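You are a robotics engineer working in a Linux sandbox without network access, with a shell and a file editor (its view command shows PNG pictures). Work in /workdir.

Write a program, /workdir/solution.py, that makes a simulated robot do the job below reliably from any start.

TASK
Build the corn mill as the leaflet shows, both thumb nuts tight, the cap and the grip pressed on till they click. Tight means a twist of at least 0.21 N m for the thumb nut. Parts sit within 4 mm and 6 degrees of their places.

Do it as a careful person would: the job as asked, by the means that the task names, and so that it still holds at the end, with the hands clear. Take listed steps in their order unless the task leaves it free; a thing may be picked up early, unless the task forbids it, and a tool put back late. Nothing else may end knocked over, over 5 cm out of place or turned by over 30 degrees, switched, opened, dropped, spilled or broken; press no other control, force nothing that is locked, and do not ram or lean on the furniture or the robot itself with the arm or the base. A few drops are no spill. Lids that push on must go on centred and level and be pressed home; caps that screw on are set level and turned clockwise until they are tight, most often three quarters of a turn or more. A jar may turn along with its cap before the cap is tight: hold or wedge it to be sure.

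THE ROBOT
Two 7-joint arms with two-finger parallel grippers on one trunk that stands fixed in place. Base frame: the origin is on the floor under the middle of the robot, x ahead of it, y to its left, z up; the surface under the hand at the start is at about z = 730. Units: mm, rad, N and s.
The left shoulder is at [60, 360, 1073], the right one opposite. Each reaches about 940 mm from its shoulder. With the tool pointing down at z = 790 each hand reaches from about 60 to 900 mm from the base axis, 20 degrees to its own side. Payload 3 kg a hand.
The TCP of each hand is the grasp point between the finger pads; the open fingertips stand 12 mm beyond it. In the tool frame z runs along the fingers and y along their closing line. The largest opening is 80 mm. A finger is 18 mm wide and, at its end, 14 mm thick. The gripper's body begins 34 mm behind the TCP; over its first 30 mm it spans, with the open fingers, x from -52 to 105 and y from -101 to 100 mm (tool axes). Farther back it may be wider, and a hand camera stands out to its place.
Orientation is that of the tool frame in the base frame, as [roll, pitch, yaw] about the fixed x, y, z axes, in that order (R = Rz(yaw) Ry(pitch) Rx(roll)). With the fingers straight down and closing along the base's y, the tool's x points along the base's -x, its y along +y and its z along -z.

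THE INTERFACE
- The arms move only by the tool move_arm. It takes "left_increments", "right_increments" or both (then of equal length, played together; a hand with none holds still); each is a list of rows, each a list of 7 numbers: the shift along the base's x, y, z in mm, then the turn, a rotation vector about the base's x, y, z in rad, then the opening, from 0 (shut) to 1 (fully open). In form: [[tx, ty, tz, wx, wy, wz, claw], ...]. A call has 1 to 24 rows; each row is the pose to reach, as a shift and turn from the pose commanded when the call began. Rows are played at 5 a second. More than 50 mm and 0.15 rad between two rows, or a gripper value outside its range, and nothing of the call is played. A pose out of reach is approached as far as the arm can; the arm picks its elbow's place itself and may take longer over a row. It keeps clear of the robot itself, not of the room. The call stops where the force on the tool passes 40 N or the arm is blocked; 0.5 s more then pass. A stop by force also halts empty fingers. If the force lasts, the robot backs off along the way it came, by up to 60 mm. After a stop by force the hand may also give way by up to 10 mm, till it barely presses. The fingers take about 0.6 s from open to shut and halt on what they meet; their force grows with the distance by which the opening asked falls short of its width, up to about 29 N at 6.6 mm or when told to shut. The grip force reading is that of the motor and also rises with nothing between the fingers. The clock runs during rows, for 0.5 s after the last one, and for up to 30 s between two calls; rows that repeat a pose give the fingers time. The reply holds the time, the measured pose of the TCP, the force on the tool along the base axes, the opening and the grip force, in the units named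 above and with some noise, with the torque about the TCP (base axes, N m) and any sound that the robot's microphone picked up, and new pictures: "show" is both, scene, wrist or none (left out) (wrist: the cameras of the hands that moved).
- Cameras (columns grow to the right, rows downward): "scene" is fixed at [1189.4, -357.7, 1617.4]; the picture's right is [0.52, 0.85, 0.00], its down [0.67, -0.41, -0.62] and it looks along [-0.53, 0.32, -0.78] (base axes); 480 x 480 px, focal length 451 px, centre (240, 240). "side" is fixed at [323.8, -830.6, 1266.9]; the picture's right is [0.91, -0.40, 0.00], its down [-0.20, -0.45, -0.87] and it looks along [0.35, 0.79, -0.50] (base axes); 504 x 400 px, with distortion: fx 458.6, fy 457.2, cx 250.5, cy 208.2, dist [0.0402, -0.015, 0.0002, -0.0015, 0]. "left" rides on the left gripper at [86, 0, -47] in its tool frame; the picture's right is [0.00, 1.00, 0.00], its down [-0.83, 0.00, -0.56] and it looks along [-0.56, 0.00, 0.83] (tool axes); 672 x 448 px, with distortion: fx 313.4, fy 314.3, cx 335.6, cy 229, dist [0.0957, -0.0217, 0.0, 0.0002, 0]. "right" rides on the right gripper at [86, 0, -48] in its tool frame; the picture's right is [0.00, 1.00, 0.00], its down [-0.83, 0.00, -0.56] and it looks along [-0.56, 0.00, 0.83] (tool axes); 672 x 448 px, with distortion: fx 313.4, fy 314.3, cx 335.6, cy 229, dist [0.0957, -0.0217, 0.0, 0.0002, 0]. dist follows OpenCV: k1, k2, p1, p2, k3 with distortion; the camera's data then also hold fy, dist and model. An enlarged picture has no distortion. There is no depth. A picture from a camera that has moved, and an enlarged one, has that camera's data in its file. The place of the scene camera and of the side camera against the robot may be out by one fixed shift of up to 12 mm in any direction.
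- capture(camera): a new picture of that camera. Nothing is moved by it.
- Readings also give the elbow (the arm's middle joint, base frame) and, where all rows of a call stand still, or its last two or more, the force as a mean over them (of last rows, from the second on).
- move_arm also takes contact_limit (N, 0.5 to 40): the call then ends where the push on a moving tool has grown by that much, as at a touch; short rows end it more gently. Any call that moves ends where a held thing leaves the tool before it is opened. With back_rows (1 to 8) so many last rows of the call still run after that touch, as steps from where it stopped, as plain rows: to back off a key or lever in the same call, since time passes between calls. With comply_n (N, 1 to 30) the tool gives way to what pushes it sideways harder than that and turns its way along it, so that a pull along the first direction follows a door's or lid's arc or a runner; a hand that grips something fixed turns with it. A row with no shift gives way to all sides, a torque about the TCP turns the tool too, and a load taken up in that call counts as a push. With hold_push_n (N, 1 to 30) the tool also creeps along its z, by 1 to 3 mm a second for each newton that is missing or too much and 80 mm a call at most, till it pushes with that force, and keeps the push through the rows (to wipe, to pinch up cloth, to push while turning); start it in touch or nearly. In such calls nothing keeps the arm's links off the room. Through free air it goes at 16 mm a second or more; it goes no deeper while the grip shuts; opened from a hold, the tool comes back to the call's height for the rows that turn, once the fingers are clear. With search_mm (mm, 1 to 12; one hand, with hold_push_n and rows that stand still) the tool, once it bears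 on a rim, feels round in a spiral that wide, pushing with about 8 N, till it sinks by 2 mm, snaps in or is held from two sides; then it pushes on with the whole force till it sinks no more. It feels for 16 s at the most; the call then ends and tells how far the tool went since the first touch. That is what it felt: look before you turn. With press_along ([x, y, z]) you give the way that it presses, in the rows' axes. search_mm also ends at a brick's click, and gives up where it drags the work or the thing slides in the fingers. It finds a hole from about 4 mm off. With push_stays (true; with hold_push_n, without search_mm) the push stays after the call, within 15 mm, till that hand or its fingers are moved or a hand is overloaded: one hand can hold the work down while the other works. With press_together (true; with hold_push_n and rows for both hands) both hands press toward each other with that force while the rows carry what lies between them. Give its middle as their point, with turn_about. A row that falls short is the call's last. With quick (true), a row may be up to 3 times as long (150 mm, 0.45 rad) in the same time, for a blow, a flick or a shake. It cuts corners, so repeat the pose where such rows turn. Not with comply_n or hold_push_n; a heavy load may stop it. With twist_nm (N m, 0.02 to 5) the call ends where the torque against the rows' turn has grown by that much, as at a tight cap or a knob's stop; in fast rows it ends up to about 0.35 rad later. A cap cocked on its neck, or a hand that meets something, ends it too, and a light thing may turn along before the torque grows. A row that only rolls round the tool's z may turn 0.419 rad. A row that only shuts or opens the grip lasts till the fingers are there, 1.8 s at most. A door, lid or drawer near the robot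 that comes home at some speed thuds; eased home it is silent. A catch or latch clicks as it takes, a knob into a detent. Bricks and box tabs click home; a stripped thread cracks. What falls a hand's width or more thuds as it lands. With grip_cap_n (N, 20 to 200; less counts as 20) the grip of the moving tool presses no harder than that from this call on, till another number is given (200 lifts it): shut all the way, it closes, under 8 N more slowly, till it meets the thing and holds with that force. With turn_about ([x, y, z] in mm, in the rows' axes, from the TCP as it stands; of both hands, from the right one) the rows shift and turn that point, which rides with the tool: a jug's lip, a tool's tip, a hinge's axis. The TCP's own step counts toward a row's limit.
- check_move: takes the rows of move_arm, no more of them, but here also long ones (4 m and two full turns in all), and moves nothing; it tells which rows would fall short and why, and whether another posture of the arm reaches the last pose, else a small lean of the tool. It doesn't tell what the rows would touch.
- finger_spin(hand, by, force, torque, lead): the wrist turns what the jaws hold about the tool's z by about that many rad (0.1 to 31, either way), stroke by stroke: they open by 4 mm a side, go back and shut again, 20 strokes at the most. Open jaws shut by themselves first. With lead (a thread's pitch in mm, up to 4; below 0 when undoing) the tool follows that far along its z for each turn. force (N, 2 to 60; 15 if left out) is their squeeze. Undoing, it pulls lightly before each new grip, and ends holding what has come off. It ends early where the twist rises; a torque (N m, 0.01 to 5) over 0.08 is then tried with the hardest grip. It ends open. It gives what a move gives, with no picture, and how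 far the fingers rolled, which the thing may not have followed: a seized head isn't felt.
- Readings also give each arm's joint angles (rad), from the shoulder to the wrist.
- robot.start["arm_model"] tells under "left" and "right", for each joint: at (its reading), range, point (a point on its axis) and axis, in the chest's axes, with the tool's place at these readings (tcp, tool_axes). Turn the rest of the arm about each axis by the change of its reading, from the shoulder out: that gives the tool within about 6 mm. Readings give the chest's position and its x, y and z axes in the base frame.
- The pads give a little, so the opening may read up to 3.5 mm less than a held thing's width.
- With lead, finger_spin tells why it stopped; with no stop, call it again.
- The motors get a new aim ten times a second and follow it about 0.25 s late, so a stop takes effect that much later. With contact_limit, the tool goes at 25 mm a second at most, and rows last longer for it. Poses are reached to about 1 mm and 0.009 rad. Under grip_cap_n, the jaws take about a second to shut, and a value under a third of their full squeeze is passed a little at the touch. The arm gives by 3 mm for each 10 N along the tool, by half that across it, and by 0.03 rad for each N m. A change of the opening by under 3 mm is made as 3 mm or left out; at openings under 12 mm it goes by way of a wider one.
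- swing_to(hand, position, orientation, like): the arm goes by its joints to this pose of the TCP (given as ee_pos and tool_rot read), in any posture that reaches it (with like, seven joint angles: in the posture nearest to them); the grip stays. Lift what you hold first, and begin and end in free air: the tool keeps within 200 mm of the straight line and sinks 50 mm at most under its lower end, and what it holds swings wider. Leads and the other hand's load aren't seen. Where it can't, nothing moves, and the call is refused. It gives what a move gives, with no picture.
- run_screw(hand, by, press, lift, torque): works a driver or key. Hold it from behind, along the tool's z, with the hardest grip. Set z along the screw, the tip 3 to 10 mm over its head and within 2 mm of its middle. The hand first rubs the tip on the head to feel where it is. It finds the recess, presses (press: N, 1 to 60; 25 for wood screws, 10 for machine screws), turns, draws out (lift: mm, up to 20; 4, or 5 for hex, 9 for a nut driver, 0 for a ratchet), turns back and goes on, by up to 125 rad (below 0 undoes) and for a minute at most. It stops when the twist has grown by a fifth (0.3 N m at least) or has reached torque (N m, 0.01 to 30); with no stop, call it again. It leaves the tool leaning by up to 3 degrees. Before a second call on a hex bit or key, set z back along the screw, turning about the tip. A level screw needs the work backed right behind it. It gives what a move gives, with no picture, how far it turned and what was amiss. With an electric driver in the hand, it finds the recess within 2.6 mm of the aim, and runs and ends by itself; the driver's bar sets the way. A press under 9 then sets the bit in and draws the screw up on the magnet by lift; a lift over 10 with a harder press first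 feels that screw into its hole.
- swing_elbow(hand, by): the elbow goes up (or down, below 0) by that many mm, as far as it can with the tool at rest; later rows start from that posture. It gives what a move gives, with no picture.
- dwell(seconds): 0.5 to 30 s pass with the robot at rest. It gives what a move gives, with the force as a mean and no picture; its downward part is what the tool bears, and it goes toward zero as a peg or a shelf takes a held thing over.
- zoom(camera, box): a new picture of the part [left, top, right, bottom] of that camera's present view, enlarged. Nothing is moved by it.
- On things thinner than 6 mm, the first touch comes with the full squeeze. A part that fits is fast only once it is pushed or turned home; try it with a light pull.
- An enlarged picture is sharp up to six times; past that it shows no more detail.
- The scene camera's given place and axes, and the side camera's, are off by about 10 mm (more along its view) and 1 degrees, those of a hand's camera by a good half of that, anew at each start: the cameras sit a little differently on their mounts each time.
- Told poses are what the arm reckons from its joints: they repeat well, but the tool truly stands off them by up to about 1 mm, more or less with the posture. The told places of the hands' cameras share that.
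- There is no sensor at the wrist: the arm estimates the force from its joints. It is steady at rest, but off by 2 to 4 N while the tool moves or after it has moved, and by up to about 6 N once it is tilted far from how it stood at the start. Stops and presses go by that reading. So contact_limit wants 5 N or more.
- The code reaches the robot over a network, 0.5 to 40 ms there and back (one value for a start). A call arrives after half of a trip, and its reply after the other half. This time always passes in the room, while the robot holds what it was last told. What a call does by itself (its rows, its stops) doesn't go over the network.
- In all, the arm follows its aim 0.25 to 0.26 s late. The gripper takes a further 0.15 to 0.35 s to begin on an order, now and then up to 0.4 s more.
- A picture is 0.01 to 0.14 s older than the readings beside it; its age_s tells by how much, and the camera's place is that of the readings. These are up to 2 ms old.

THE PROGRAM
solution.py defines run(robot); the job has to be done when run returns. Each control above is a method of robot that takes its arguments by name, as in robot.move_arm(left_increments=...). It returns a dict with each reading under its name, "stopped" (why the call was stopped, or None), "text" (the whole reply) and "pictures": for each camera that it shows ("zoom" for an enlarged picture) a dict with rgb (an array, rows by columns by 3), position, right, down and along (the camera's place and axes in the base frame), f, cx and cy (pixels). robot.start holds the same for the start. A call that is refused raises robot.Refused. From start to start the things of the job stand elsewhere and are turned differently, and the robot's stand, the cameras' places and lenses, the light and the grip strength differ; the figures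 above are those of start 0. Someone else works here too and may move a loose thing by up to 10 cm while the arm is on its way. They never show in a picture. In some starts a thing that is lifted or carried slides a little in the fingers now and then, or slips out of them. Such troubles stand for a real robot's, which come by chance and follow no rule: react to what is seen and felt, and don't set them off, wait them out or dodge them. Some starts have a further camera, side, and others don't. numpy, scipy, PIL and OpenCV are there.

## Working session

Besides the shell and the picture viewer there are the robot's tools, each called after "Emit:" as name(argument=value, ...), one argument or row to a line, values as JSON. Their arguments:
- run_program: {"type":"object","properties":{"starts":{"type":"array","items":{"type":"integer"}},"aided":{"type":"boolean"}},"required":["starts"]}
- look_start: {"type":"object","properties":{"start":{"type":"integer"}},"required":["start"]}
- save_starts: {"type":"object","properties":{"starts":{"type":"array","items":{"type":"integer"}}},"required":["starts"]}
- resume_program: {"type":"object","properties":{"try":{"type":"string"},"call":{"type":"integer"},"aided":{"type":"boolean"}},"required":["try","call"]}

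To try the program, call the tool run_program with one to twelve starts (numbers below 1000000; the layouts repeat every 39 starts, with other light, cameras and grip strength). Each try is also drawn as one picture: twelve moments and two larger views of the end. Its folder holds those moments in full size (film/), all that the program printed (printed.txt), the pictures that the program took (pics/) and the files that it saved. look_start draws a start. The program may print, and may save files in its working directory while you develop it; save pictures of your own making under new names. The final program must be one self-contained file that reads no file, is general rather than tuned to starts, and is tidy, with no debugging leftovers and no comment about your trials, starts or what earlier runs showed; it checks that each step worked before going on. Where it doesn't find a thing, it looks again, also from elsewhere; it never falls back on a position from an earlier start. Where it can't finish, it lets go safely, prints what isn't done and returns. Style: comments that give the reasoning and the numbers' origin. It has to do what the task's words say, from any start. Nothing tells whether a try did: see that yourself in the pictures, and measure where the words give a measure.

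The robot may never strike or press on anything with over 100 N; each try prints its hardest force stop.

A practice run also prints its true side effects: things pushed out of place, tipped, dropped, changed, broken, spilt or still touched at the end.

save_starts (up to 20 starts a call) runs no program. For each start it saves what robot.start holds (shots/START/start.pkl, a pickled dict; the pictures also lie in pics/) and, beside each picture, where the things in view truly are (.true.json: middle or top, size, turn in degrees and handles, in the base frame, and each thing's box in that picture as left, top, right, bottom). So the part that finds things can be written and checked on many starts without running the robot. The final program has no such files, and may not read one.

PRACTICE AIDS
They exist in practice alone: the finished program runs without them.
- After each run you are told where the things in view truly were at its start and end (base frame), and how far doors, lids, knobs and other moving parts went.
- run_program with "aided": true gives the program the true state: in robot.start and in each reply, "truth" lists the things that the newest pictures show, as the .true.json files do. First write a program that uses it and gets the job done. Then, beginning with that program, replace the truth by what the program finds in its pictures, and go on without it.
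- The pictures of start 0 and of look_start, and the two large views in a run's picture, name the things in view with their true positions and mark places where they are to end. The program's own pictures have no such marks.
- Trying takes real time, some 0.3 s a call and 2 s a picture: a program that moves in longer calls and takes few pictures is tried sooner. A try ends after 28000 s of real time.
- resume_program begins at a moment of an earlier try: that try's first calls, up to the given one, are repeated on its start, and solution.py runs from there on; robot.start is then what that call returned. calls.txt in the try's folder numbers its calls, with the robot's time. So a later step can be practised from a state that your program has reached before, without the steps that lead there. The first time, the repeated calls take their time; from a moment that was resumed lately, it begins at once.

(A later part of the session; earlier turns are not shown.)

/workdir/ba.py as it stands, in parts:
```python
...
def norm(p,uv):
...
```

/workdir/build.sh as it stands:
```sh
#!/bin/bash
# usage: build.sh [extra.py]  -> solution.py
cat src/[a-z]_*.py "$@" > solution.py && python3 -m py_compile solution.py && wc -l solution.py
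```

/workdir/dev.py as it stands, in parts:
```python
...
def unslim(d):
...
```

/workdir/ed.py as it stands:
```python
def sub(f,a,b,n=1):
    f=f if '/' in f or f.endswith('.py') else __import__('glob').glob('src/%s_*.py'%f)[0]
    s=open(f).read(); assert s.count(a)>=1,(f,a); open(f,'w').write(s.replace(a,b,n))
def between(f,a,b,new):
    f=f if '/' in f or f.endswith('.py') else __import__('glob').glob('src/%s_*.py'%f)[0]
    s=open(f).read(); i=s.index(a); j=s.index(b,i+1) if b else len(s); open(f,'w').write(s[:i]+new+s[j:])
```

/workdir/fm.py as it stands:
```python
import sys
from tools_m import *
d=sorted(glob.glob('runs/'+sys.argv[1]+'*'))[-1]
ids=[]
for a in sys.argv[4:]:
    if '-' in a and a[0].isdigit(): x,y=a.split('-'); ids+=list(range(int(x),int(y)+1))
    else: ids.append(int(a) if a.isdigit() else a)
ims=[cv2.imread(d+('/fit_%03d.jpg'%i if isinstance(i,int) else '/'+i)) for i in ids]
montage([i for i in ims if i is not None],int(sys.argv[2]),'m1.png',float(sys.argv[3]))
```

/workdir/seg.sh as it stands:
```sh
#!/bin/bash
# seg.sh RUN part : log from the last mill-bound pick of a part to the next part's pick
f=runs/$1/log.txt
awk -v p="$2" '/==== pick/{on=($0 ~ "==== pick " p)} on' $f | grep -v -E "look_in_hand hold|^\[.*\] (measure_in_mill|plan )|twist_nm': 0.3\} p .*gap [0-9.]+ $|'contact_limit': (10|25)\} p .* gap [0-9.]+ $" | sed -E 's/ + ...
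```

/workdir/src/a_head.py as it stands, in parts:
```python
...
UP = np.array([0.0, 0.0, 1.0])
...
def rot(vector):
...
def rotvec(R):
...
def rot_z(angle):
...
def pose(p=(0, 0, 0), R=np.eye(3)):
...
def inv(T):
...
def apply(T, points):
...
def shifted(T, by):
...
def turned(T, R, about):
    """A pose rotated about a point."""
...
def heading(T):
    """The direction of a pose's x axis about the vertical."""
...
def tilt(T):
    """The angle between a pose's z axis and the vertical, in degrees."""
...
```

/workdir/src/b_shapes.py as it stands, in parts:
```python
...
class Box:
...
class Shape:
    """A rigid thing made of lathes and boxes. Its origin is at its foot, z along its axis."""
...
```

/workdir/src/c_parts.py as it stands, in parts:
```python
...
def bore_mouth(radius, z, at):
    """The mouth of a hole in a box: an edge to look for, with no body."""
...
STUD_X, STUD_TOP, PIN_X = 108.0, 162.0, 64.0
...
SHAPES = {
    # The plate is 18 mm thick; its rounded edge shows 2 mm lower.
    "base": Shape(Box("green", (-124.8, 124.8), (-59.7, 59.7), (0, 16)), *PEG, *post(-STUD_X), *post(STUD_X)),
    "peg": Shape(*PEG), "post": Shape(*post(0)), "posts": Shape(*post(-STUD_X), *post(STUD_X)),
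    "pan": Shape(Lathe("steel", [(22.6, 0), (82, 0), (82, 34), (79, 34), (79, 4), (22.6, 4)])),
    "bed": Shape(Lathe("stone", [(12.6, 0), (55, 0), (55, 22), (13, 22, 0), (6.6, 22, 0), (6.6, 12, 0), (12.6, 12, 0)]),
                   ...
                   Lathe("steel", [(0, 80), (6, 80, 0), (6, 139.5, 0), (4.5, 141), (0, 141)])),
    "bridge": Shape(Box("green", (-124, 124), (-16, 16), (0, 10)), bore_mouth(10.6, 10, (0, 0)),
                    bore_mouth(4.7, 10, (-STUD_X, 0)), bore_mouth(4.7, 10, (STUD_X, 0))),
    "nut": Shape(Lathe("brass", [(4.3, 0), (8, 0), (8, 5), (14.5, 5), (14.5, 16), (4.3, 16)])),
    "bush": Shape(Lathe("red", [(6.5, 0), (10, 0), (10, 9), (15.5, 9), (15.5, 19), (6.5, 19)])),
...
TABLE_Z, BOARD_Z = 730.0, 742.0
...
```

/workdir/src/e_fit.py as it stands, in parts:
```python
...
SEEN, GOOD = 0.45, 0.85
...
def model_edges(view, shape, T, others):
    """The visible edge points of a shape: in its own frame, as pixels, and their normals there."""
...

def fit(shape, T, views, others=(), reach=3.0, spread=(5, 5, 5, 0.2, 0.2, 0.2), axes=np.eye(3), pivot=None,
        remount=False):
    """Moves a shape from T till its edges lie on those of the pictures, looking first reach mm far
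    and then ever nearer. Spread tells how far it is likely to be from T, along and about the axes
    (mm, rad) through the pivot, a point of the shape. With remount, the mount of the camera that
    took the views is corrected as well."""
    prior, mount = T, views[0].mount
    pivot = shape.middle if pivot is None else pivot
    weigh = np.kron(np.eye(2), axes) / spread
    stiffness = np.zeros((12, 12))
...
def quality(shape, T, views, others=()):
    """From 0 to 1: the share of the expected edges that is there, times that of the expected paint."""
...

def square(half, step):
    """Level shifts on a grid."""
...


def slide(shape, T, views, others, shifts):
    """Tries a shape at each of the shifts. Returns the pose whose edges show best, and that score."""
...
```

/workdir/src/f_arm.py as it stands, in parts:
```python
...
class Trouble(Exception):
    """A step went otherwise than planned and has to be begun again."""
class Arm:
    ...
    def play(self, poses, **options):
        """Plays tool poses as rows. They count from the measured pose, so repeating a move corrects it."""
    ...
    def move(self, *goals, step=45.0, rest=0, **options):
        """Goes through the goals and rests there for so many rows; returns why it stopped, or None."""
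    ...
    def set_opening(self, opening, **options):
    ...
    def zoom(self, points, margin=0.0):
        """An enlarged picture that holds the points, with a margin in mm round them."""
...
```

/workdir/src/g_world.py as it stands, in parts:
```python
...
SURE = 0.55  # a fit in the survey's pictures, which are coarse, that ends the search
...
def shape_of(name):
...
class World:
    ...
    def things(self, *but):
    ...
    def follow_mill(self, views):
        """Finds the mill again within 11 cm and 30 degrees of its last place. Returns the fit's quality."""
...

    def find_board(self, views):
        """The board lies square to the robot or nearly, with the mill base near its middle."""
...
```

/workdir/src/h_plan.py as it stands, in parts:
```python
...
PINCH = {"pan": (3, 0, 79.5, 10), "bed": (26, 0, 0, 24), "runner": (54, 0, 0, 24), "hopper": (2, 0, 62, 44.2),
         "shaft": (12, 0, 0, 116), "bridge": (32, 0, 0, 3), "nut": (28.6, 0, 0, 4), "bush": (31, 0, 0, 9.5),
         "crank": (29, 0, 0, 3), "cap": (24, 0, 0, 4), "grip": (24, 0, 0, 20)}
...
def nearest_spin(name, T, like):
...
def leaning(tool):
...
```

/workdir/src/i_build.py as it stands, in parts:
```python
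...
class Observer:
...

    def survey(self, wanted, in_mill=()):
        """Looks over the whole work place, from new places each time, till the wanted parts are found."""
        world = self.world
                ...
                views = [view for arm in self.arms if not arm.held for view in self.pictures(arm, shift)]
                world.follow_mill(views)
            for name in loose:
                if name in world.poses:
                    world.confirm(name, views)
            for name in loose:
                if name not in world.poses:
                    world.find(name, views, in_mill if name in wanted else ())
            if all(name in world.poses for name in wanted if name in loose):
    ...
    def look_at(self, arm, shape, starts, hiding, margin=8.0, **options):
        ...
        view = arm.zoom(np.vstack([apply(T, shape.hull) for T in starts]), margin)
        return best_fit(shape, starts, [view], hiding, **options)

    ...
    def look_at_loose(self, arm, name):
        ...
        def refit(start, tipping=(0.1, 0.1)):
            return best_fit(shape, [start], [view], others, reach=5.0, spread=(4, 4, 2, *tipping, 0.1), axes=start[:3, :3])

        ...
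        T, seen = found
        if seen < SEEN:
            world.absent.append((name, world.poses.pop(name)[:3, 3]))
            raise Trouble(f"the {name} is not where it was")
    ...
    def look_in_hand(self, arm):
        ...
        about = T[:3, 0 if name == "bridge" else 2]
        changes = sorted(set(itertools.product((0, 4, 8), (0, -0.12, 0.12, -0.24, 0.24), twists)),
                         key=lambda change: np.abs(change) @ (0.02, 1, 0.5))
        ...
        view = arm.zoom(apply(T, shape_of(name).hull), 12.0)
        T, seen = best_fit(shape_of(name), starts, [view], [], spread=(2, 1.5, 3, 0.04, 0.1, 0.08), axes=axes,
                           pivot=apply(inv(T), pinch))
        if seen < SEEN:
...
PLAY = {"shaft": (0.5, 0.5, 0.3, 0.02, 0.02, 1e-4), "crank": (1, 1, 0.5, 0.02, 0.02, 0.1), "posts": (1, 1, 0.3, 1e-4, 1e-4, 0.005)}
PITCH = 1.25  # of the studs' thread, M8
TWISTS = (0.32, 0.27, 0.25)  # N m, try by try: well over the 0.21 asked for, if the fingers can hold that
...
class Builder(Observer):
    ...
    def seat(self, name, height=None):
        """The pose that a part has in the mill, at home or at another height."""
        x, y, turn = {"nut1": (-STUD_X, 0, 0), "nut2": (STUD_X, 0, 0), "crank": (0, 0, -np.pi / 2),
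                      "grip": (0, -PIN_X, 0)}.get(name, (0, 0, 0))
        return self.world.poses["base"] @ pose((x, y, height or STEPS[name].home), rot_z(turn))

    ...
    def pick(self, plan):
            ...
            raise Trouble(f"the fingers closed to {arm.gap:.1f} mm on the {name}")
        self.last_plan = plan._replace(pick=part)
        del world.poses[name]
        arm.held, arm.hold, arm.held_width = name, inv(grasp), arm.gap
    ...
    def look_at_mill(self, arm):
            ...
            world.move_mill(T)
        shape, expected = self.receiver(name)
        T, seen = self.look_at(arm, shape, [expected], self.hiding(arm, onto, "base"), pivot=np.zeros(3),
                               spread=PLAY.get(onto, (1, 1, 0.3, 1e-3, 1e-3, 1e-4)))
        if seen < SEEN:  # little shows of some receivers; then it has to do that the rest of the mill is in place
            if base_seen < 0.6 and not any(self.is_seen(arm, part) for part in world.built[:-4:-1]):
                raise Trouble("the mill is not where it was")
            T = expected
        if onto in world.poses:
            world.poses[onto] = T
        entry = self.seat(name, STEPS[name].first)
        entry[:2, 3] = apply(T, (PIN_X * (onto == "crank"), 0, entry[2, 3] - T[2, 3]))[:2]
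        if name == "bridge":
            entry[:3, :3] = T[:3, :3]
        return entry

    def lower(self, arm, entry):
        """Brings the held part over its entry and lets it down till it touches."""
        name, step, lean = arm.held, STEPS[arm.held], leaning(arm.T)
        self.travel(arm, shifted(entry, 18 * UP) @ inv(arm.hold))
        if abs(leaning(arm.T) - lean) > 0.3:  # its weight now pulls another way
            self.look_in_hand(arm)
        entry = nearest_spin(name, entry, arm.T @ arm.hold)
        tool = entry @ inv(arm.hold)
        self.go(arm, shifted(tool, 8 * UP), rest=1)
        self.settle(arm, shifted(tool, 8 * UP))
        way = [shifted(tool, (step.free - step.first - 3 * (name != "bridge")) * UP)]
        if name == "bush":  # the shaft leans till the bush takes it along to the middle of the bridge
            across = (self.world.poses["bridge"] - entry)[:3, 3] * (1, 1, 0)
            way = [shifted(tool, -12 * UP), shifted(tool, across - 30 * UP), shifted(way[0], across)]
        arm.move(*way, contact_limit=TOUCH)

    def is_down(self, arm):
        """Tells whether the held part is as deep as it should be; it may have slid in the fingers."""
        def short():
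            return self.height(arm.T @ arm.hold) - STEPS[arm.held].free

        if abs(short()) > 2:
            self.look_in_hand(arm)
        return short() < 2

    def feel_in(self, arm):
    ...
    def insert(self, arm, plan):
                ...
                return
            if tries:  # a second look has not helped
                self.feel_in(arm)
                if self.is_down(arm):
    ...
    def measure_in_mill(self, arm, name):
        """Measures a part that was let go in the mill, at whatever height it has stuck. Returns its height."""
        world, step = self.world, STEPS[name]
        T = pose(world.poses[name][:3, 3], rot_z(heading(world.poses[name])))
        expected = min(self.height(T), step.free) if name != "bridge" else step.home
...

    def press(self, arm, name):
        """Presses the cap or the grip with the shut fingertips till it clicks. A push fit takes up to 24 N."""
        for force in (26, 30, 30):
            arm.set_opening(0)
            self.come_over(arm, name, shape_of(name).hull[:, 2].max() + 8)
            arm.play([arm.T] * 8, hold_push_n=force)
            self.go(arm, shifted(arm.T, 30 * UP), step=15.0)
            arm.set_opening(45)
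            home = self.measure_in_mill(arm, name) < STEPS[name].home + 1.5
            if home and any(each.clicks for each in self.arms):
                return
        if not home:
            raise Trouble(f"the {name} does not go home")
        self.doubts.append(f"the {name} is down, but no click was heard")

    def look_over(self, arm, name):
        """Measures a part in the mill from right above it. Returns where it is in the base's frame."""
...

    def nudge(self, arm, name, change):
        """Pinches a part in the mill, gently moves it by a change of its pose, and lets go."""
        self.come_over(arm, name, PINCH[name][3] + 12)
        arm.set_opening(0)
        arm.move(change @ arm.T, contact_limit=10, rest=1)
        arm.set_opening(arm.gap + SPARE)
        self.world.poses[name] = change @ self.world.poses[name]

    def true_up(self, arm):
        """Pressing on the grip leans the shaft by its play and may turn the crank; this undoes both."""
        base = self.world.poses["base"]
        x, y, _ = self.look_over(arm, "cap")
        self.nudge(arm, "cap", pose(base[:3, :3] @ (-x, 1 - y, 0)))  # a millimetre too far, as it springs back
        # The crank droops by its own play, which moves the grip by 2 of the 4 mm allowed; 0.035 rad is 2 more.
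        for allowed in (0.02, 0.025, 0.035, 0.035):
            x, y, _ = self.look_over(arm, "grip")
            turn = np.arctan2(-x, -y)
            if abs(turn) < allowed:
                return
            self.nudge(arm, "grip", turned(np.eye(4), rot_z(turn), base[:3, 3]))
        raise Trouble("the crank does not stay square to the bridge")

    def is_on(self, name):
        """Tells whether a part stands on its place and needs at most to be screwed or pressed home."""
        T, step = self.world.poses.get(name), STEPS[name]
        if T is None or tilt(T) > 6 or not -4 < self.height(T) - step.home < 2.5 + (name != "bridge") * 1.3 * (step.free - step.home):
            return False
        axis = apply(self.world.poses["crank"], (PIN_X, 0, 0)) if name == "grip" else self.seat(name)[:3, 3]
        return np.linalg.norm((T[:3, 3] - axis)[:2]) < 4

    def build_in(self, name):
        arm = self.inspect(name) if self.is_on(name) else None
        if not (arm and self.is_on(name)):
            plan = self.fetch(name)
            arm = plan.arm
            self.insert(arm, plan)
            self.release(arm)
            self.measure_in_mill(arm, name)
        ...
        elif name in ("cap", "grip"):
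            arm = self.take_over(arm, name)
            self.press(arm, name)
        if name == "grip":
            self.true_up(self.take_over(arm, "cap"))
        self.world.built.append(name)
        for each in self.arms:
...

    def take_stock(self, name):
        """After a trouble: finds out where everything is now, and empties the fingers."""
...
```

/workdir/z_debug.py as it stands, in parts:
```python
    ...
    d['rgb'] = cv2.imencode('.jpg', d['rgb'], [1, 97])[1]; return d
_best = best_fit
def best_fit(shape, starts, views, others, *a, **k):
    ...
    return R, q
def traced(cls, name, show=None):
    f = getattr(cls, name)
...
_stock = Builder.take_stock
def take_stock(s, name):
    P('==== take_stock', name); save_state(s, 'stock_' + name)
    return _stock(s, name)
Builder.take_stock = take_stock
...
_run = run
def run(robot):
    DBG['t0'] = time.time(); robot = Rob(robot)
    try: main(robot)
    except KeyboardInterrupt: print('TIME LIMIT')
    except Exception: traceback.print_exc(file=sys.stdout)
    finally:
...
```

```bash
cd /workdir && cp -r src /tmp/src_033 && cat > /tmp/e1.py <<'E'
from ed import *
# model
sub('c','''    "bridge": Shape(Box("green", (-124, 124), (-16, 16), (0, 10)), bore_mouth(10.6, 10, (0, 0)),
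                    bore_mouth(4.7, 10, (-STUD_X, 0)), bore_mouth(4.7, 10, (STUD_X, 0))),
''','''    # The bridge is 10 mm thick; its rounded edge shows 0.7 mm lower.
    "bridge": Shape(Box("green", (-124, 124), (-16, 16), (0, 9.3)), bore_mouth(10.6, 10, (0, 0)),
                    bore_mouth(4.7, 10, (-STUD_X, 0)), bore_mouth(4.7, 10, (STUD_X, 0))),
    "bore": Shape(bore_mouth(10.6, 10, (0, 0))),
''')
# fits
between('e','def fit(shape','    weigh = ','''def fit(shape, T, views, others=(), reach=3.0, spread=(5, 5, 5, 0.2, 0.2, 0.2), axes=np.eye(3), pivot=None,
        prior=None, remount=False):
    """Moves a shape from T till its edges lie on those of the pictures, looking first reach mm far
    and then ever nearer. Spread tells how far it is likely to be from the prior pose (or T), along
    and about the axes (mm, rad) through the pivot, a point of the shape. With remount, the mount
    of the camera that took the views is corrected as well."""
    prior, mount = T if prior is None else prior, views[0].mount
    pivot = shape.middle if pivot is None else pivot
''')
sub('e','''def square(half''','''def close_fit(shape, starts, view, others, spread, axes=np.eye(3), pivot=None, **options):
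    """Fits a shape to an enlarged picture. There an edge is easily caught by its neighbour, so a poor fit is
    begun again from poses scattered round the best one so far and round the likeliest start, the first."""
    pivot, chance = shape.middle if pivot is None else pivot, np.random.default_rng(0)
    options.update(spread=spread, axes=axes, pivot=pivot)

    def merit(T, seen):
        off = np.r_[(apply(T, pivot) - apply(starts[0], pivot)) @ axes, rotvec(T[:3, :3] @ starts[0][:3, :3].T) @ axes]
        return seen - min(0.012 * np.linalg.norm(off / spread), 0.08)

    best = best_fit(shape, starts, [view], others, **options)
    for count, size in enumerate([0, 0.4] + [1, 0.4, 1, 1] * 4):
        if best[1] > GOOD:
            break
        prior, off = starts[0] if count % 2 else best[0], size * chance.normal(size=6) * spread
        start = shifted(turned(prior, rot(axes @ off[3:]), apply(prior, pivot)), axes @ off[:3])
        T = fit(shape, start, [view], others, prior=prior, **options)
        found = T, quality(shape, T, [view], others)
        best = found if merit(*found) > merit(*best) + 0.02 else best  # less than that is noise
    return best


def square(half''')
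# world
sub('g','''    def find_board(self''','''    def follow_crank(self, views):
        """The crank turns freely on the shaft, and the grip with it. Finds where it points now."""
        turning = [name for name in ("crank", "grip") if name in self.built]
        shape, old, others = shape_of(turning[-1]), self.poses[turning[-1]], self.things("crank", "grip")
        found = [slide(shape, turned(old, rot_z(turn), self.poses["base"][:3, 3]), views, others, square(3, 1.5))
                 for turn in np.radians(range(0, 360, 5))]
        starts = [T for T, _ in sorted(found, key=lambda pair: -pair[1])[:4]]
        T, seen = best_fit(shape, [old, *starts], views, others, SURE, spread=(2, 2, 1, 0.02, 0.02, 0.1))
        if seen > 0.25:
            before, after = (apply(inv(self.poses["base"]) @ each, shape.middle) for each in (old, T))
            turn = np.arctan2(after[1], after[0]) - np.arctan2(before[1], before[0])
            for name in turning:
                self.poses[name] = turned(self.poses[name], rot_z(turn), self.poses["base"][:3, 3])

    def find_board(self''')
# observer
sub('i','''    def survey(self, wanted, in_mill=()):
        """Looks over the whole work place, from new places each time, till the wanted parts are found."""''','''    def survey(self, wanted, in_mill=lambda name: ()):
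        """Looks over the whole work place, from new places each time, till the wanted parts are found.
        in_mill gives the poses in which such a part may have stuck in the mill."""''')
sub('i','''                world.follow_mill(views)
''','''                world.follow_mill(views)
                if "crank" in world.built:
                    world.follow_crank(views)
''')
sub('i','in_mill if name in wanted else ()','in_mill(name) if name in wanted else ()')
sub('i','''        return best_fit(shape, starts, [view], hiding, **options)''','''        return close_fit(shape, starts, view, hiding, **options)''')
sub('i','''            return best_fit(shape, [start], [view], others, reach=5.0, spread=(4, 4, 2, *tipping, 0.1), axes=start[:3, :3])''',
'''            return close_fit(shape, [start], view, others, (4, 4, 2, *tipping, 0.1), axes=start[:3, :3], reach=5.0)''')
sub('i','itertools.product((0, 4, 8), (0, -0.12','itertools.product((0, 4, 8, 14), (0, -0.12')
sub('i','''        T, seen = best_fit(shape_of(name), starts, [view], [], spread=(2, 1.5, 3, 0.04, 0.1, 0.08), axes=axes,
                           pivot=apply(inv(T), pinch))''','''        T, seen = close_fit(shape_of(name), starts, view, [], (2, 1.5, 3, 0.04, 0.1, 0.08), axes, apply(inv(T), pinch))''')
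# builder
sub('i','''        """The pose that a part has in the mill, at home or at another height."""
''','''        """The pose that a part has in the mill, at home or at another height."""
        world = self.world
''')
sub('i','''        return self.world.poses["base"] @ pose((x, y, height or STEPS[name].home), rot_z(turn))''','''        if name == "grip" and "crank" in world.built:  # wherever that has turned to
            x, y, _ = apply(inv(world.poses["base"]) @ world.poses["crank"], (PIN_X, 0, 0))
        return world.poses["base"] @ pose((x, y, height or STEPS[name].home), rot_z(turn))''')
sub('i','''        self.last_plan = plan._replace(pick=part)
''','''        # After a trouble it goes back to where it lay; but not into the mill, if it had stuck there.
        stuck = part[2, 3] > BOARD_Z + 30 and name != "shaft"
        spot = next(self.planner.spots(name), [part])[0] if stuck else part
        self.last_plan = plan._replace(pick=nearest_spin(name, spot, part))
''')
between('i','''        shape, expected = self.receiver(name)
        T, seen = self.look_at(arm, shape, [expected]''','''    def is_down(self''','''        shape, expected = self.receiver(name)
        starts = [expected @ pose(R=rot_z(turn)) for turn in ((0, 0.07, -0.07, 0.14, -0.14) if onto == "crank" else (0,))]
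        T, seen = self.look_at(arm, shape, starts, self.hiding(arm, onto, "base"), pivot=np.zeros(3),
                               spread=PLAY.get(onto, (1, 1, 0.3, 1e-3, 1e-3, 1e-4)))
        if seen < SEEN:  # little shows of some receivers; then it has to do that the rest of the mill is in place
            if onto == "crank" or base_seen < 0.6 and not any(self.is_seen(arm, part) for part in world.built[:-4:-1]):
                raise Trouble(f"the {onto} is not where it was")
            T = expected
        if onto in world.poses:
            world.poses[onto] = T
        if name == "bush":  # it has to find the bore of the bridge as well
            bore, seen = self.look_at(arm, SHAPES["bore"], [self.seat("bridge")], self.hiding(arm, "bridge"), spread=PLAY["posts"])
            world.poses["bridge"] = bore if seen > SEEN else self.seat("bridge")
        entry = self.seat(name, STEPS[name].first)
        foot = T @ pose((PIN_X * (onto == "crank"), 0, 0))
        entry[:3, 3] = apply(foot, (0, 0, entry[2, 3] - foot[2, 3]))
        if name in ("bridge", "grip"):  # upright, the grip would jam on the pin of the drooping crank
            entry[:3, :3] = T[:3, :3]
        return entry

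    def lower(self, arm, entry):
        """Brings the held part over its entry and lets it down till it touches."""
        name, step, lean, up = arm.held, STEPS[arm.held], leaning(arm.T), entry[:3, 2]
        self.travel(arm, shifted(entry, 18 * up) @ inv(arm.hold))
        if abs(leaning(arm.T) - lean) > 0.3:  # its weight now pulls another way
            self.look_in_hand(arm)
        entry = nearest_spin(name, entry, arm.T @ arm.hold)
        tool = entry @ inv(arm.hold)
        self.go(arm, shifted(tool, 8 * up), rest=1)
        self.settle(arm, shifted(tool, 8 * up))
        way = [shifted(tool, (step.free - step.first - 3 * (name != "bridge")) * up)]
        if name == "bush":  # the shaft leans till the bush takes it along to the middle of the bridge
            across = (self.world.poses["bridge"] - entry)[:3, 3] * (1, 1, 0)
            way = [shifted(tool, -12 * up), shifted(tool, across - 30 * up), shifted(way[0], across)]
        arm.move(*way, contact_limit=TOUCH)

''')
sub('i','''        return short() < 2
''','''        return short() < (10 if arm.held == "grip" else 2)  # 10 mm on its pin, the grip slides down by itself
''')
sub('i','''            if tries:  # a second look has not helped
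''','''            # Feeling takes long, and comes only after a second look, or for a bush that is on the shaft already.
            if tries or name == "bush" and self.height(arm.T @ arm.hold) < STEPS[name].first - 10:
''')
between('i','''        world, step = self.world, STEPS[name]
        T = pose(world.poses[name][:3, 3], rot_z(heading''','''        if seen < SEEN:
            raise Trouble(f"the {name} is not seen in its place")''','''        world, step, shape, others = self.world, STEPS[name], shape_of(name), self.world.things(name)
        T = pose(world.poses[name][:3, 3], rot_z(heading(world.poses[name])))
        expected = min(self.height(T), step.free) if name != "bridge" else step.home
        heights = sorted(np.arange(step.home, step.first + 1, 3.0), key=lambda height: abs(height - expected))
        starts = [shifted(T, UP * (height - self.height(T))) for height in heights]
        view = arm.zoom(np.vstack([apply(T, shape.hull) for T in starts]), 8.0)
        tipping = 0.015
        if name in ON_THE_SHAFT:
            tipping = 0.04
            starts.insert(1, slide(shape, starts[0], [view], others, square(10, 1.0))[0])
        T, seen = close_fit(shape, starts, view, others, (2, 2, 3, tipping, tipping, 0.05))
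''')
sub('i','''PITCH = 1.25''','''ON_THE_SHAFT = ("crank", "cap", "grip")  # these lean with the shaft, and droop and turn on it
PITCH = 1.25''')
between('i','''    def press(self, arm, name):''','''    def look_over(self''','''    def press(self, arm, name):
        """Presses the cap or the grip with the shut fingertips till it clicks. A push fit takes up to 24 N."""
        for force in (26, 30, 30):
            arm.set_opening(0)
            self.come_over(arm, name, shape_of(name).hull[:, 2].max() + 8)
            arm.play([arm.T] * 8, hold_push_n=force)
            arm.move(shifted(arm.T, 30 * UP), step=15.0)
            arm.set_opening(45)
            if any(each.clicks for each in self.arms):
                return
            height = self.measure_in_mill(arm, name)
        if height > STEPS[name].home + 1.5:
            raise Trouble(f"the {name} does not go home")
        self.doubts.append(f"the {name} is down, but no click was heard")

''')
between('i','''    def nudge(self''','''    def build_in(self''','''    def nudge(self, arm, name, change):
        """Pinches the cap or the grip, gently moves it by a change of its pose, and lets go."""
        self.come_over(arm, name, PINCH[name][3] + 12)
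        arm.set_opening(0)
        arm.move(change @ arm.T, contact_limit=10, rest=1)
        arm.set_opening(arm.gap + SPARE)
        for part in ON_THE_SHAFT:
            self.world.poses[part] = change @ self.world.poses[part]

    def true_up(self):
        """Pressing on the grip leans the shaft by its play and may turn the crank; this undoes both."""
        base = self.world.poses["base"]
        arm = self.take_over(max(self.arms, key=lambda arm: np.linalg.norm(arm.p - arm.home[:3, 3])), "cap")
        # The crank droops by its own play, which moves the grip by 2 of the 4 mm allowed; 0.035 rad is 2 more.
        for slack in np.minimum(np.linspace(1, 4, 16), 1.75):
            x, y, _ = self.look_over(arm, "cap")
            if np.hypot(x, y) > 1.2 * slack:
                self.nudge(arm, "cap", pose(base[:3, :3] @ (-x, 0.7 - y, 0)))  # a little too far, as it springs back
                continue
            x, y, _ = self.look_over(arm, "grip")
            turn = np.arctan2(-x, -y)
            if abs(turn) < 0.02 * slack:
                return
            # Over 0.3 rad the straight way leaves the grip's arc by 0.7 mm, which the shaft's play takes up.
            self.nudge(arm, "grip", turned(np.eye(4), rot_z(np.clip(turn, -0.3, 0.3)), base[:3, 3]))
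        raise Trouble("the crank does not stay square to the bridge")

    def is_on(self, name):
        """Tells whether a part stands on its place and needs at most to be screwed or pressed home."""
        T, step = self.world.poses.get(name), STEPS[name]
        if T is None or not -4 < self.height(T) - step.home < 2.5 + (name != "bridge") * 1.3 * (step.free - step.home):
            return False
        if name == "grip":  # so high up and so far from the shaft, only the crank's pin can bear it
            return tilt(T) < 10 and abs(np.linalg.norm((T - self.seat("shaft"))[:2, 3]) - PIN_X) < 7
        return tilt(T) < 6 and np.linalg.norm((T - self.seat(name))[:2, 3]) < 4

''')
sub('i','''            arm = self.take_over(arm, name)
            self.press(arm, name)
        if name == "grip":
            self.true_up(self.take_over(arm, "cap"))
''','''            self.press(self.take_over(arm, name), name)
''')
between('i','''    def take_stock(self''','''def run(robot)''','''    def take_stock(self, *wanted):
        """After a trouble: finds out where everything is now, and empties the fingers."""
        def in_mill(name):
            return [self.seat(name, height) for height in np.arange(STEPS[name].home, STEPS[name].first + 8, 8.0)]

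        plan = self.last_plan
        if plan:
            self.planner.shunned += [(plan.arm, T @ plan.grasp.T) for T in (plan.pick, plan.place)]
        self.survey(wanted, in_mill)
        self.put_back()

    def attempt(self, step, *name):
        """Carries out a step, and begins it again after any trouble."""
        for tries in range(1, TRIES + 1):
            try:
                if tries > 1:
                    self.withdraw()
                    if step != self.prepare:
                        self.take_stock(*name)
                return step(*name)
            except Exception as trouble:  # a refused call or a fit that breaks down is met like any other trouble
                report(trouble)
                last = trouble
        raise Trouble(f"given up after {TRIES} tries: {last}")

    def build(self):
        try:
            self.attempt(self.prepare)
            for step in (self.make_reachable, self.build_in):
                for name in STEPS:
                    self.attempt(step, name)
            self.attempt(self.true_up)
        except Trouble as trouble:
            self.doubts.append(str(trouble))

    def finish(self):
        """Leaves the hands empty and clear of everything, as far as that can be done, and reports."""
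        for action in (self.withdraw, self.put_back, self.withdraw):
            try:
                action()
            except Exception as trouble:
                report(trouble)
        missing = [name for name in STEPS if name not in self.world.built]
        print("Not built in: " + ", ".join(missing) if missing else "All parts are built in.", *self.doubts, sep="\\n")


''')
between('i','def run(robot)',None,'''def run(robot):
    builder = Builder(robot)
    builder.build()
    builder.finish()
''')
# debug wrapper
between('z_debug.py','_best = best_fit','def traced(','''def logfit(who, shape, starts, views, others, R, q, t, k):
    names = {id(s): n for n, s in SHAPES.items()}; name = names.get(id(shape), '?')
    DBG['n'] += 1; v = views[-1]; T = starts[0]
    P('  fit', DBG['n'], who, name, 'at', R[:3, 3].round(1), 'tilt %.1f' % tilt(R), dstr(T, R), 'q %.2f' % q, '%.1fs' % (time.time() - t) if time.time() - t > 1 else '')
    im = (255 * (v.rgb[..., ::-1] / 255.) ** .7).astype(np.uint8).copy()
    for u in model_edges(v, shape, R, others)[1]: cv2.circle(im, tuple((u * 8).astype(int).tolist()), 10, (255, 0, 255), -1, cv2.LINE_AA, 3)
    im = im[::-1, ::-1].copy(); cv2.putText(im, '%d %s %s %.2f' % (DBG['n'], who, name, q), (5, 28), 0, 1, (0, 255, 255), 2)
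    cv2.imwrite('fit_%03d.jpg' % DBG['n'], im)
    DBG['fits'].append(dict(n=DBG['n'], who=who, name=name, starts=starts, T0=T, T=R, views=[slim(v) for v in views], k=k, others=[(names[id(s)], X) for s, X in others if id(s) in names]))
_best, _close = best_fit, close_fit
def best_fit(shape, starts, views, others, *a, **k):
    t = time.time(); R, q = _best(shape, starts, views, others, *a, **k); who = sys._getframe(1).f_code.co_name
    if who not in ('lie', 'confirm', 'close_fit') or who == 'lie' and len(views) == 1: logfit(who, shape, starts, views, others, R, q, t, k)
    return R, q
def close_fit(shape, starts, view, others, *a, **k):
    t = time.time(); R, q = _close(shape, starts, view, others, *a, **k); who = sys._getframe(1).f_code.co_name
    logfit(sys._getframe(2).f_code.co_name if who == 'look_at' else who, shape, starts, [view], others, R, q, t, dict(k, **dict(zip(('spread', 'axes', 'pivot'), a))))
    return R, q
''')
sub('z_debug.py','''def take_stock(s, name):
    P('==== take_stock', name); save_state(s, 'stock_' + name)
    return _stock(s, name)''','''def take_stock(s, *name):
    P('==== take_stock', *name); save_state(s, 'stock_' + ''.join(name))
    return _stock(s, *name)''')
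E
python3 /tmp/e1.py && ./build.sh z_debug.py && cat > t47.py <<'E'
from dev import *
import sys,time
for run in sys.argv[1:]:
  for f in pickle.load(open('runs/033_start%s/fits.pkl'%run,'rb')):
    if f['who'] not in ('look_in_hand','measure_in_mill','look_at_mill','refit') or f['n']>150: continue
    shape=SHAPES[f['name']]; k=dict(f['k']); v=unslim(f['views'][0]); others=[(SHAPES[a],X) for a,X in f['others']]
    q0=quality(shape,f['T'],[v],others)
    if q0>0.82 or q0<.15: continue
    starts=list(f['starts']); t=time.time()
    if f['who']=='measure_in_mill' and f['name'] in ON_THE_SHAFT:
        k['spread']=(2,2,3,.04,.04,.05); starts.insert(1, slide(shape, starts[0], [v], others, square(10, 1.0))[0])
    T,q=close_fit(shape,starts,v,others,**k)
    d=apply(T,shape.middle)-apply(f['T'],shape.middle)
    if np.linalg.norm(d)>.4 or q<.65: print(run,f['n'],f['who'],f['name'],'q %.2f -> %.2f'%(q0,q),'d',d.round(1),'tilt %.1f->%.1f'%(tilt(f['T']),tilt(T)),'%.1fs'%(time.time()-t),flush=True)
E
export OMP_NUM_THREADS=1 OPENBLAS_NUM_THREADS=1; (python3 t47.py 45 73 60 > /tmp/h1.txt 2>&1 &  python3 t47.py 77 68 72 > /tmp/h2.txt 2>&1; wait); cat /tmp/h1.txt /tmp/h2.txt | sed -E 's/ +/ /g; s/\[ /[/g'
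```

```text
2189 solution.py
45 44 look_in_hand nut q 0.62 -> 0.70 d [1.7 -1.9 -0.7] tilt 0.8->0.3 0.6s
45 48 look_in_hand nut q 0.57 -> 0.58 d [1.6 -0.8 -1. ] tilt 29.0->28.9 0.6s
45 51 look_in_hand nut q 0.52 -> 0.61 d [0.4 -0.6 0. ] tilt 0.6->0.6 0.7s
45 52 look_in_hand nut q 0.52 -> 0.58 d [1.2 -2.2 -0.4] tilt 6.8->6.8 0.7s
45 53 measure_in_mill nut q 0.31 -> 0.31 d [-2.1 3.6 6. ] tilt 0.1->0.2 1.2s
45 55 refit nut q 0.80 -> 0.82 d [-0.4 0.3 -0.4] tilt 22.6->22.7 0.7s
45 73 refit bush q 0.58 -> 0.59 d [0.1 0. -0.1] tilt 0.0->0.0 0.5s
45 75 refit bush q 0.58 -> 0.58 d [-0. -0. 0.] tilt 0.0->0.0 0.5s
73 5 look_in_hand bridge q 0.78 -> 0.90 d [0. 0.5 -0.2] tilt 0.7->4.2 0.6s
73 6 refit pan q 0.75 -> 0.79 d [0.1 -0. -0.6] tilt 0.9->0.2 0.8s
73 22 look_at_mill base q 0.66 -> 0.68 d [-0.4 -0.3 -0. ] tilt 0.0->0.0 1.0s
73 63 look_in_hand nut q 0.73 -> 0.78 d [1.4 -0.4 -1.2] tilt 90.6->85.4 0.6s
73 69 refit nut q 0.63 -> 0.63 d [-0. -0. -0.] tilt 89.7->89.8 0.5s
73 74 refit nut q 0.60 -> 0.66 d [2.9 1.1 -7.6] tilt 90.1->97.5 0.4s
73 111 look_in_hand grip q 0.57 -> 0.97 d [2.7 1.9 -7.7] tilt 10.8->1.2 0.5s
73 117 look_at_mill crank q 0.58 -> 0.83 d [-1.9 -0.9 -1. ] tilt 2.3->3.9 1.2s
73 123 refit grip q 0.49 -> 0.58 d [3.8 -1. -3.5] tilt 0.0->0.0 1.2s
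73 126 look_at_mill crank q 0.51 -> 0.83 d [-2. 0.1 -1.4] tilt 1.4->3.8 1.3s
73 129 look_at_mill base q 0.70 -> 0.73 d [0.6 -0. 0. ] tilt 0.0->0.0 1.5s
73 130 look_at_mill crank q 0.65 -> 0.84 d [-1.9 0.7 -0.9] tilt 1.5->4.1 1.2s
73 135 look_at_mill crank q 0.63 -> 0.85 d [-1.9 0.6 -0.1] tilt 1.2->2.6 1.2s
73 142 measure_in_mill grip q 0.70 -> 0.90 d [-0.5 0.1 -1.2] tilt 0.8->4.5 0.7s
73 143 measure_in_mill cap q 0.49 -> 0.92 d [0.3 -0.1 -2. ] tilt 0.5->1.6 0.2s
60 21 refit runner q 0.40 -> 0.39 d [-0.1 -0.1 0.1] tilt 0.0->0.0 0.6s
60 23 refit runner q 0.42 -> 0.42 d [0. 0. 0.1] tilt 0.0->0.0 0.8s
60 33 refit shaft q 0.62 -> 0.80 d [2.3 -0.3 -4.3] tilt 4.1->0.2 0.4s
60 41 look_in_hand bridge q 0.78 -> 0.95 d [-0.7 1. 0.6] tilt 0.5->0.7 0.0s
60 44 look_in_hand bridge q 0.74 -> 0.93 d [-0. 1.1 0.6] tilt 0.6->0.4 0.0s
60 45 look_in_hand bridge q 0.75 -> 0.93 d [-0.7 1. 0.6] tilt 0.4->0.6 0.0s
60 48 look_in_hand bridge q 0.72 -> 0.92 d [0. 1.2 0.6] tilt 1.5->1.6 0.0s
60 49 look_in_hand bridge q 0.73 -> 0.90 d [0. 1.3 0.7] tilt 1.6->1.6 0.0s
60 57 refit nut q 0.36 -> 0.42 d [0.5 0.1 -0.1] tilt 33.5->28.3 0.4s
60 74 measure_in_mill nut q 0.53 -> 0.53 d [0. 0. -0.] tilt 0.2->0.2 1.3s
77 20 look_at_mill base q 0.68 -> 0.81 d [0.5 -0.2 -0.3] tilt 0.0->0.0 1.1s
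77 71 refit crank q 0.52 -> 0.68 d [1.8 1.1 -1.7] tilt 15.3->17.0 0.7s
77 75 refit crank q 0.50 -> 0.77 d [1.6 0.6 -0.4] tilt 12.3->16.7 0.8s
77 79 refit crank q 0.38 -> 0.49 d [-2.1 0.3 -2.7] tilt 0.0->0.0 0.7s
77 80 refit crank q 0.64 -> 0.82 d [0.9 0.5 0.2] tilt 12.8->16.9 0.6s
77 84 refit crank q 0.42 -> 0.47 d [0.1 -2.6 -1.7] tilt 0.0->0.0 0.6s
77 88 measure_in_mill crank q 0.77 -> 0.89 d [-0.3 0. -0.5] tilt 1.2->2.5 0.1s
77 102 measure_in_mill cap q 0.73 -> 0.88 d [0.2 0.1 -0.7] tilt 0.7->1.5 0.2s
77 103 measure_in_mill grip q 0.35 -> 0.84 d [-0.7 2.1 0. ] tilt 0.3->4.3 1.8s
77 105 refit grip q 0.34 -> 0.93 d [1.2 2.6 -0.1] tilt 5.6->4.4 0.5s
77 111 refit grip q 0.52 -> 0.52 d [-0.1 0. 0.1] tilt 0.0->0.0 0.9s
77 120 look_in_hand grip q 0.75 -> 0.96 d [2.7 -1.7 -0.7] tilt 23.7->25.9 0.4s
77 126 look_at_mill base q 0.74 -> 0.78 d [0.6 -0.3 0. ] tilt 0.0->0.0 1.2s
77 127 look_at_mill crank q 0.22 -> 0.34 d [0.4 3.7 -0. ] tilt 1.8->2.0 1.1s
77 129 look_in_hand grip q 0.75 -> 0.78 d [0.7 1.9 0.9] tilt 3.4->1.3 0.5s
77 134 look_in_hand grip q 0.80 -> 0.89 d [3.1 5.3 4.7] tilt 62.6->61.0 0.5s
77 135 look_at_mill base q 0.62 -> 0.67 d [1.4 -1. 0. ] tilt 0.0->0.0 1.3s
77 137 look_in_hand grip q 0.49 -> 0.90 d [-2.4 -2. -7.1] tilt 8.6->30.3 0.3s
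77 138 look_in_hand grip q 0.48 -> 0.85 d [-2.5 -2. 4.5] tilt 9.8->15.5 0.5s
77 146 look_in_hand grip q 0.64 -> 0.66 d [0.5 0.5 -0.5] tilt 9.3->8.8 0.4s
68 5 look_in_hand bridge q 0.76 -> 0.97 d [0. 1.1 0.6] tilt 0.1->0.3 0.0s
68 23 refit runner q 0.52 -> 0.52 d [0. 0. 0.] tilt 0.0->0.0 0.6s
68 25 refit runner q 0.36 -> 0.36 d [-0. 0. 0.1] tilt 0.0->0.0 0.9s
68 26 look_in_hand runner q 0.69 -> 0.74 d [0.2 -0.2 -0.4] tilt 1.3->1.0 1.3s
68 42 look_in_hand bridge q 0.81 -> 0.94 d [-0.7 1. 0.6] tilt 0.3->0.4 0.0s
68 45 look_in_hand bridge q 0.77 -> 0.93 d [-0. 1. 0.7] tilt 1.3->1.1 0.0s
68 60 look_at_mill base q 0.66 -> 0.74 d [0.2 2.1 -0.4] tilt 0.0->0.0 1.4s
68 68 look_at_mill base q 0.70 -> 0.77 d [-1.9 -0.5 0.2] tilt 0.0->0.0 1.3s
68 85 look_at_mill base q 0.66 -> 0.72 d [1.1 -0.5 -0.1] tilt 0.0->0.0 1.5s
68 86 look_at_mill crank q 0.57 -> 0.85 d [-0.1 1.2 0.9] tilt 3.2->2.2 1.1s
68 91 look_at_mill crank q 0.75 -> 0.83 d [-0.3 0.3 0.1] tilt 3.3->3.5 1.1s
68 94 measure_in_mill grip q 0.53 -> 0.90 d [-1.3 0.7 0.6] tilt 0.6->5.0 0.1s
68 95 measure_in_mill cap q 0.41 -> 0.92 d [-0.7 -0.6 -0.5] tilt 0.4->2.4 0.2s
68 99 measure_in_mill grip q 0.70 -> 0.82 d [-0.2 -0. -1.6] tilt 0.3->5.2 1.6s
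68 102 measure_in_mill grip q 0.66 -> 0.89 d [0.6 -0.2 -3.9] tilt 0.7->3.8 0.1s
72 5 look_in_hand bridge q 0.80 -> 0.97 d [0. -1.4 0.7] tilt 0.7->1.8 0.1s
72 20 refit runner q 0.46 -> 0.46 d [-0. 0. -0.2] tilt 0.0->0.0 0.7s
72 22 refit runner q 0.41 -> 0.42 d [0. 0. 0.] tilt 0.0->0.0 0.8s
72 42 look_in_hand bridge q 0.81 -> 0.93 d [-1.2 1.2 0.8] tilt 0.4->1.4 0.0s
72 70 measure_in_mill crank q 0.59 -> 0.84 d [-1.7 -0.4 0.4] tilt 0.6->3.2 2.3s
72 87 measure_in_mill grip q 0.72 -> 0.84 d [-1.7 -1.1 1.8] tilt 1.3->3.7 1.7s
72 90 measure_in_mill grip q 0.47 -> 0.85 d [0.1 1.9 -3.5] tilt 2.1->3.7 1.7s
```

```bash
cd /workdir && ./seg.sh 033_start73 nut2 | cut -c1-150; echo; ./seg.sh 033_start60 nut2 | cut -c1-150; python3 fm.py 033_start73 3 0.6 63 69 74 79 82; cp m1.png m2.png;  python3 fm.py 033_start60 3 0.6 57 70 73 74; python3 -c "
import cv2,numpy as np
a,b=cv2.imread('m2.png'),cv2.imread('m1.png'); cv2.imwrite('m1.png',np.vstack([a,b]))"
```

```text
[266] ==== pick nut2 right cost 2.04 pick [903. -308. 751.] yaw -180 lean 26 place [499. -276. 748.] yaw -0 lean 14
[269] fit 58 refit nut at [893.3 -307.8 738. ] tilt 49.5 d=[-0.16 0.54 0.23] r=[-0.4 -0.5 0.5] q 0.84 
[269] fit 59 lie nut at [903.1 -307.8 738.7] tilt 0.0 d=[0.49 0.49 1.74] r=[-0. -0. -0.] q 0.59 
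[269] fit 60 lie nut at [899.9 -305.6 736.5] tilt 13.0 d=[-1.17 4.28 -4.97] r=[20.2 -1.7 -0.5] q 0.62 
[269] fit 61 lie nut at [893.3 -307.8 738.1] tilt 49.7 d=[0.21 0.54 -1.45] r=[-0.4 -4.7 0.5] q 0.84 
[269] fit 62 lie nut at [903.1 -307.8 759.7] tilt 180.0 d=[0.44 0.49 1.66] r=[-0. -0. -0.] q 0.44 
[276] fit 63 look_in_hand nut at [514.3 -276.3 769. ] tilt 90.6 d=[-0.05 -0.96 -0.47] r=[0.1 -0.7 -0.1] q 0.74 
[278] move_arm r {'contact_limit': 7.0} p [499.4 -275.5 749. ] F [-0.4, 0.0, -1.0] gap 28.0  TOUCH
[284] fit 64 refit nut at [514. -276.4 744.1] tilt 83.4 d=[-0.91 -0.07 -0.37] r=[-0. 6.5 5.6] q 0.11 
[284] fit 65 lie nut at [501.5 -284.5 731.9] tilt 0.0 d=[2.03 -0.59 1.92] r=[0. 0. 0.] q 0.38 
[284] fit 66 lie nut at [503.9 -283.6 734.3] tilt 8.9 d=[3.7 0.25 2.08] r=[8.9 -16. -1.3] q 0.46 
[284] fit 67 lie nut at [514.6 -285.1 743.8] tilt 89.8 d=[20.18 0.34 -0.7 ] r=[1.8 -179.8 0. ] q 0.65 
[284] fit 68 lie nut at [505.3 -284.6 747. ] tilt 180.0 d=[1.41 -0.75 0.95] r=[0. 0. 0.] q 0.18 
[284] inspect nut2 right t90
[286] fit 69 refit nut at [514.7 -284.9 743.8] tilt 89.7 d=[-0.09 0.23 -0.2 ] r=[0. 0.3 -0.3] q 0.61 
[286] fit 70 lie nut at [501.8 -284.4 732.2] tilt 0.0 d=[2.52 -0.69 2.17] r=[0. 0. -0.] q 0.34 
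[286] fit 71 lie nut at [503.9 -282.9 734.2] tilt 12.4 d=[3.84 0.87 2.03] r=[12.5 -15.9 -1.8] q 0.43 
[286] fit 72 lie nut at [494. -285.1 744.3] tilt 90.5 d=[-0.27 0.2 -0.24] r=[-0. 0.5 -0.1] q 0.65 
[286] fit 73 lie nut at [503.4 -283.8 745.5] tilt 180.0 d=[-0.38 -0.07 -0.46] r=[0. -0. 0.] q 0.14 
[286] inspect nut2 right t90
[286] ==== pick nut2 left cost 4.53 pick [496. -285. 747.] yaw -180 lean 45 place [697. -85. 918.] yaw 9 lean 45
[291] fit 74 refit nut at [515.6 -285.1 744.7] tilt 90.1 d=[0.74 -0.17 0.65] r=[0. -0.1 0. ] q 0.60 
[291] fit 75 lie nut at [513.2 -283.7 729.9] tilt 0.0 d=[0.37 -0.22 -0.07] r=[0. -0. -0.] q 0.28 
[291] fit 76 lie nut at [505.9 -287.6 731.8] tilt 17.0 d=[-0.19 -2.63 -0.41] r=[-10.5 2.6 -1.2] q 0.33 
[291] fit 77 lie nut at [515.6 -285.1 744.7] tilt 90.1 d=[0.74 -0.17 0.15] r=[0. -0.1 0. ] q 0.60 
[291] fit 78 lie nut at [507.1 -284.7 742.2] tilt 180.0 d=[0.22 0.32 -3.77] r=[0. 0. -0.] q 0.29 
[298] fit 79 look_in_hand nut at [687.6 -87.3 934.5] tilt 44.7 d=[1.01 0.07 0.51] r=[0.1 -0.4 -0.1] q 0.66 
[299] fit 80 look_at_mill base at [700.3 24.6 741.7] tilt 0.0 d=[0.37 1.16 -0.08] r=[-0. -0. 0.1] q 0.86 
[300] fit 81 look_at_mill post at [700. -83.5 742.1] tilt 0.0 d=[-0.31 -0.15 0.35] r=[-0. 0. -0.] q 0.91 
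[302] fit 82 look_in_hand nut at [700.5 -83. 922.7] tilt 0.3 d=[0.89 0.31 0.73] r=[0. 0. -0.] q 0.74 
[304] move_arm l {'contact_limit': 7.0} p [696.8 -83.8 917.1] F [3.7, 0.5, -1.0] gap 27.6  TOUCH
[304] lower foot h 158.3 off [0.66 0.34]
[307] fit 83 measure_in_mill nut at [700.6 -83.1 899.9] tilt 0.2 d=[-0.1 -0.09 2.2 ] r=[-0.1 0.2 0. ] q 0.93 
[310] swing_elbow l {'hand': 'left', 'by': 150} p [701.3 -82.9 972.1] F [2.4, 1.3, 0.8] gap 49.6 left hand out of reach, approached as far as the arm 
[312] move_arm l {'contact_limit': 7.0} p [700.9 -83.4 916.4] F [0.8, 0.5, 2.3] gap 49.6 
[329] move_arm l {'twist_nm': 0.3} p [700.4 -83.1 908.8] F [5.0, -3.8, 0.4] gap 27.6 stopped in row 12 (left hand): the torque grew by the amount aske
[331] fit 84 measure_in_mill nut at [700.1 -83.8 891.6] tilt 0.4 d=[-0.54 -0.65 -6.11] r=[-0. -0.4 0. ] q 0.94 
[332] finger_spin l {'hand': 'left', 'by': 2, 'force': 60, 'torque': 0.32, 'lead': 1.25} p [700.5 -83.1 908.7] F [1.8, 1.7, 0.1] gap 42.6 fingers roll

[237] ==== pick nut2 right cost 1.95 pick [487. -475. 748.] yaw 89 lean 14 place [408. -328. 748.] yaw -45 lean 14
[240] fit 62 refit nut at [486.7 -472.2 743.8] tilt 90.2 d=[-0.06 -0.08 -0.09] r=[0.2 -0. 0.1] q 0.96 
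[246] fit 63 look_in_hand nut at [409.9 -329.7 769. ] tilt 90.5 d=[0.19 0.57 0.26] r=[-0.3 -0.3 -0. ] q 0.98 
[248] move_arm r {'contact_limit': 7.0} p [408.6 -328.9 747.4] F [0.3, -0.2, 0.8] gap 27.5  TOUCH
[254] fit 64 refit nut at [410.6 -329.7 744. ] tilt 89.7 d=[-0.19 0.67 0.22] r=[0.2 0.2 -0. ] q 0.67 
[254] fit 65 lie nut at [406.8 -325.7 729.6] tilt 0.0 d=[0.11 0.41 -0.42] r=[-0. 0. 0.] q 0.24 
[254] fit 66 lie nut at [401.7 -322.3 734.3] tilt 8.6 d=[0.95 -4.41 2.05] r=[-19.2 8.2 0.6] q 0.43 
[254] fit 67 lie nut at [396.1 -314.9 744.4] tilt 90.5 d=[-0.46 1.02 -0.06] r=[0.4 0.4 0.1] q 0.68 
[254] fit 68 lie nut at [406.1 -325.1 749.7] tilt 180.0 d=[2.45 -1.98 3.66] r=[0. 0. 0.] q 0.21 
[254] inspect nut2 right t90
[254] ==== pick nut2 right cost 3.27 pick [398. -317. 747.] yaw 135 lean 36 place [599. -136. 917.] yaw 65 lean 54
[256] fit 69 refit nut at [410.1 -329.3 743.7] tilt 89.8 d=[-0.5 0.33 -0.32] r=[0.1 0.1 0. ] q 0.98 
[262] fit 70 look_in_hand nut at [593.7 -149. 936.6] tilt 53.9 d=[0.06 -0.32 0.42] r=[0.1 -0.1 0.2] q 0.80 
[263] fit 71 look_at_mill base at [600.5 -25.2 742.3] tilt 0.0 d=[-0.04 -0.4 0.74] r=[-0. -0. -0.1] q 0.83 
[264] fit 72 look_at_mill post at [600.3 -133.4 742.6] tilt 0.0 d=[0. -0.13 0.26] r=[-0. -0. 0.] q 0.92 
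[266] swing_to r {'hand': 'right'} p [600. -135.3 943.3] F [-0.7, 0.2, -3.1] gap 27.5 
[268] fit 73 look_in_hand nut at [600.1 -133.7 921.3] tilt 0.3 d=[0.02 -0.24 -1.02] r=[0.1 0.1 -0.1] q 0.80 
[270] move_arm r {'contact_limit': 7.0} p [598.6 -135.8 917.9] F [0.2, 0.9, -0.9] gap 27.5  TOUCH
[270] lower foot h 156.3 off [-0.42 -0.38]
[273] fit 74 measure_in_mill nut at [600. -133.5 899.1] tilt 0.2 d=[0.15 0.19 0.8 ] r=[-0.1 0.2 -0. ] q 0.51 
[276] move_arm r {'contact_limit': 7.0} p [599.7 -132.9 914.8] F [1.3, -0.7, -0.8] gap 49.7 
[295] fit 75 measure_in_mill nut at [600.3 -132.7 891.8] tilt 0.2 d=[0.32 0.77 -6.46] r=[0.2 0.2 -0. ] q 0.95 
[296] finger_spin r {'hand': 'right', 'by': 2, 'force': 60, 'torque': 0.32, 'lead': 1.25} p [600.2 -132.9 907.9] F [-1.3, -0.8, -0.4] gap 44.8 fingers
```

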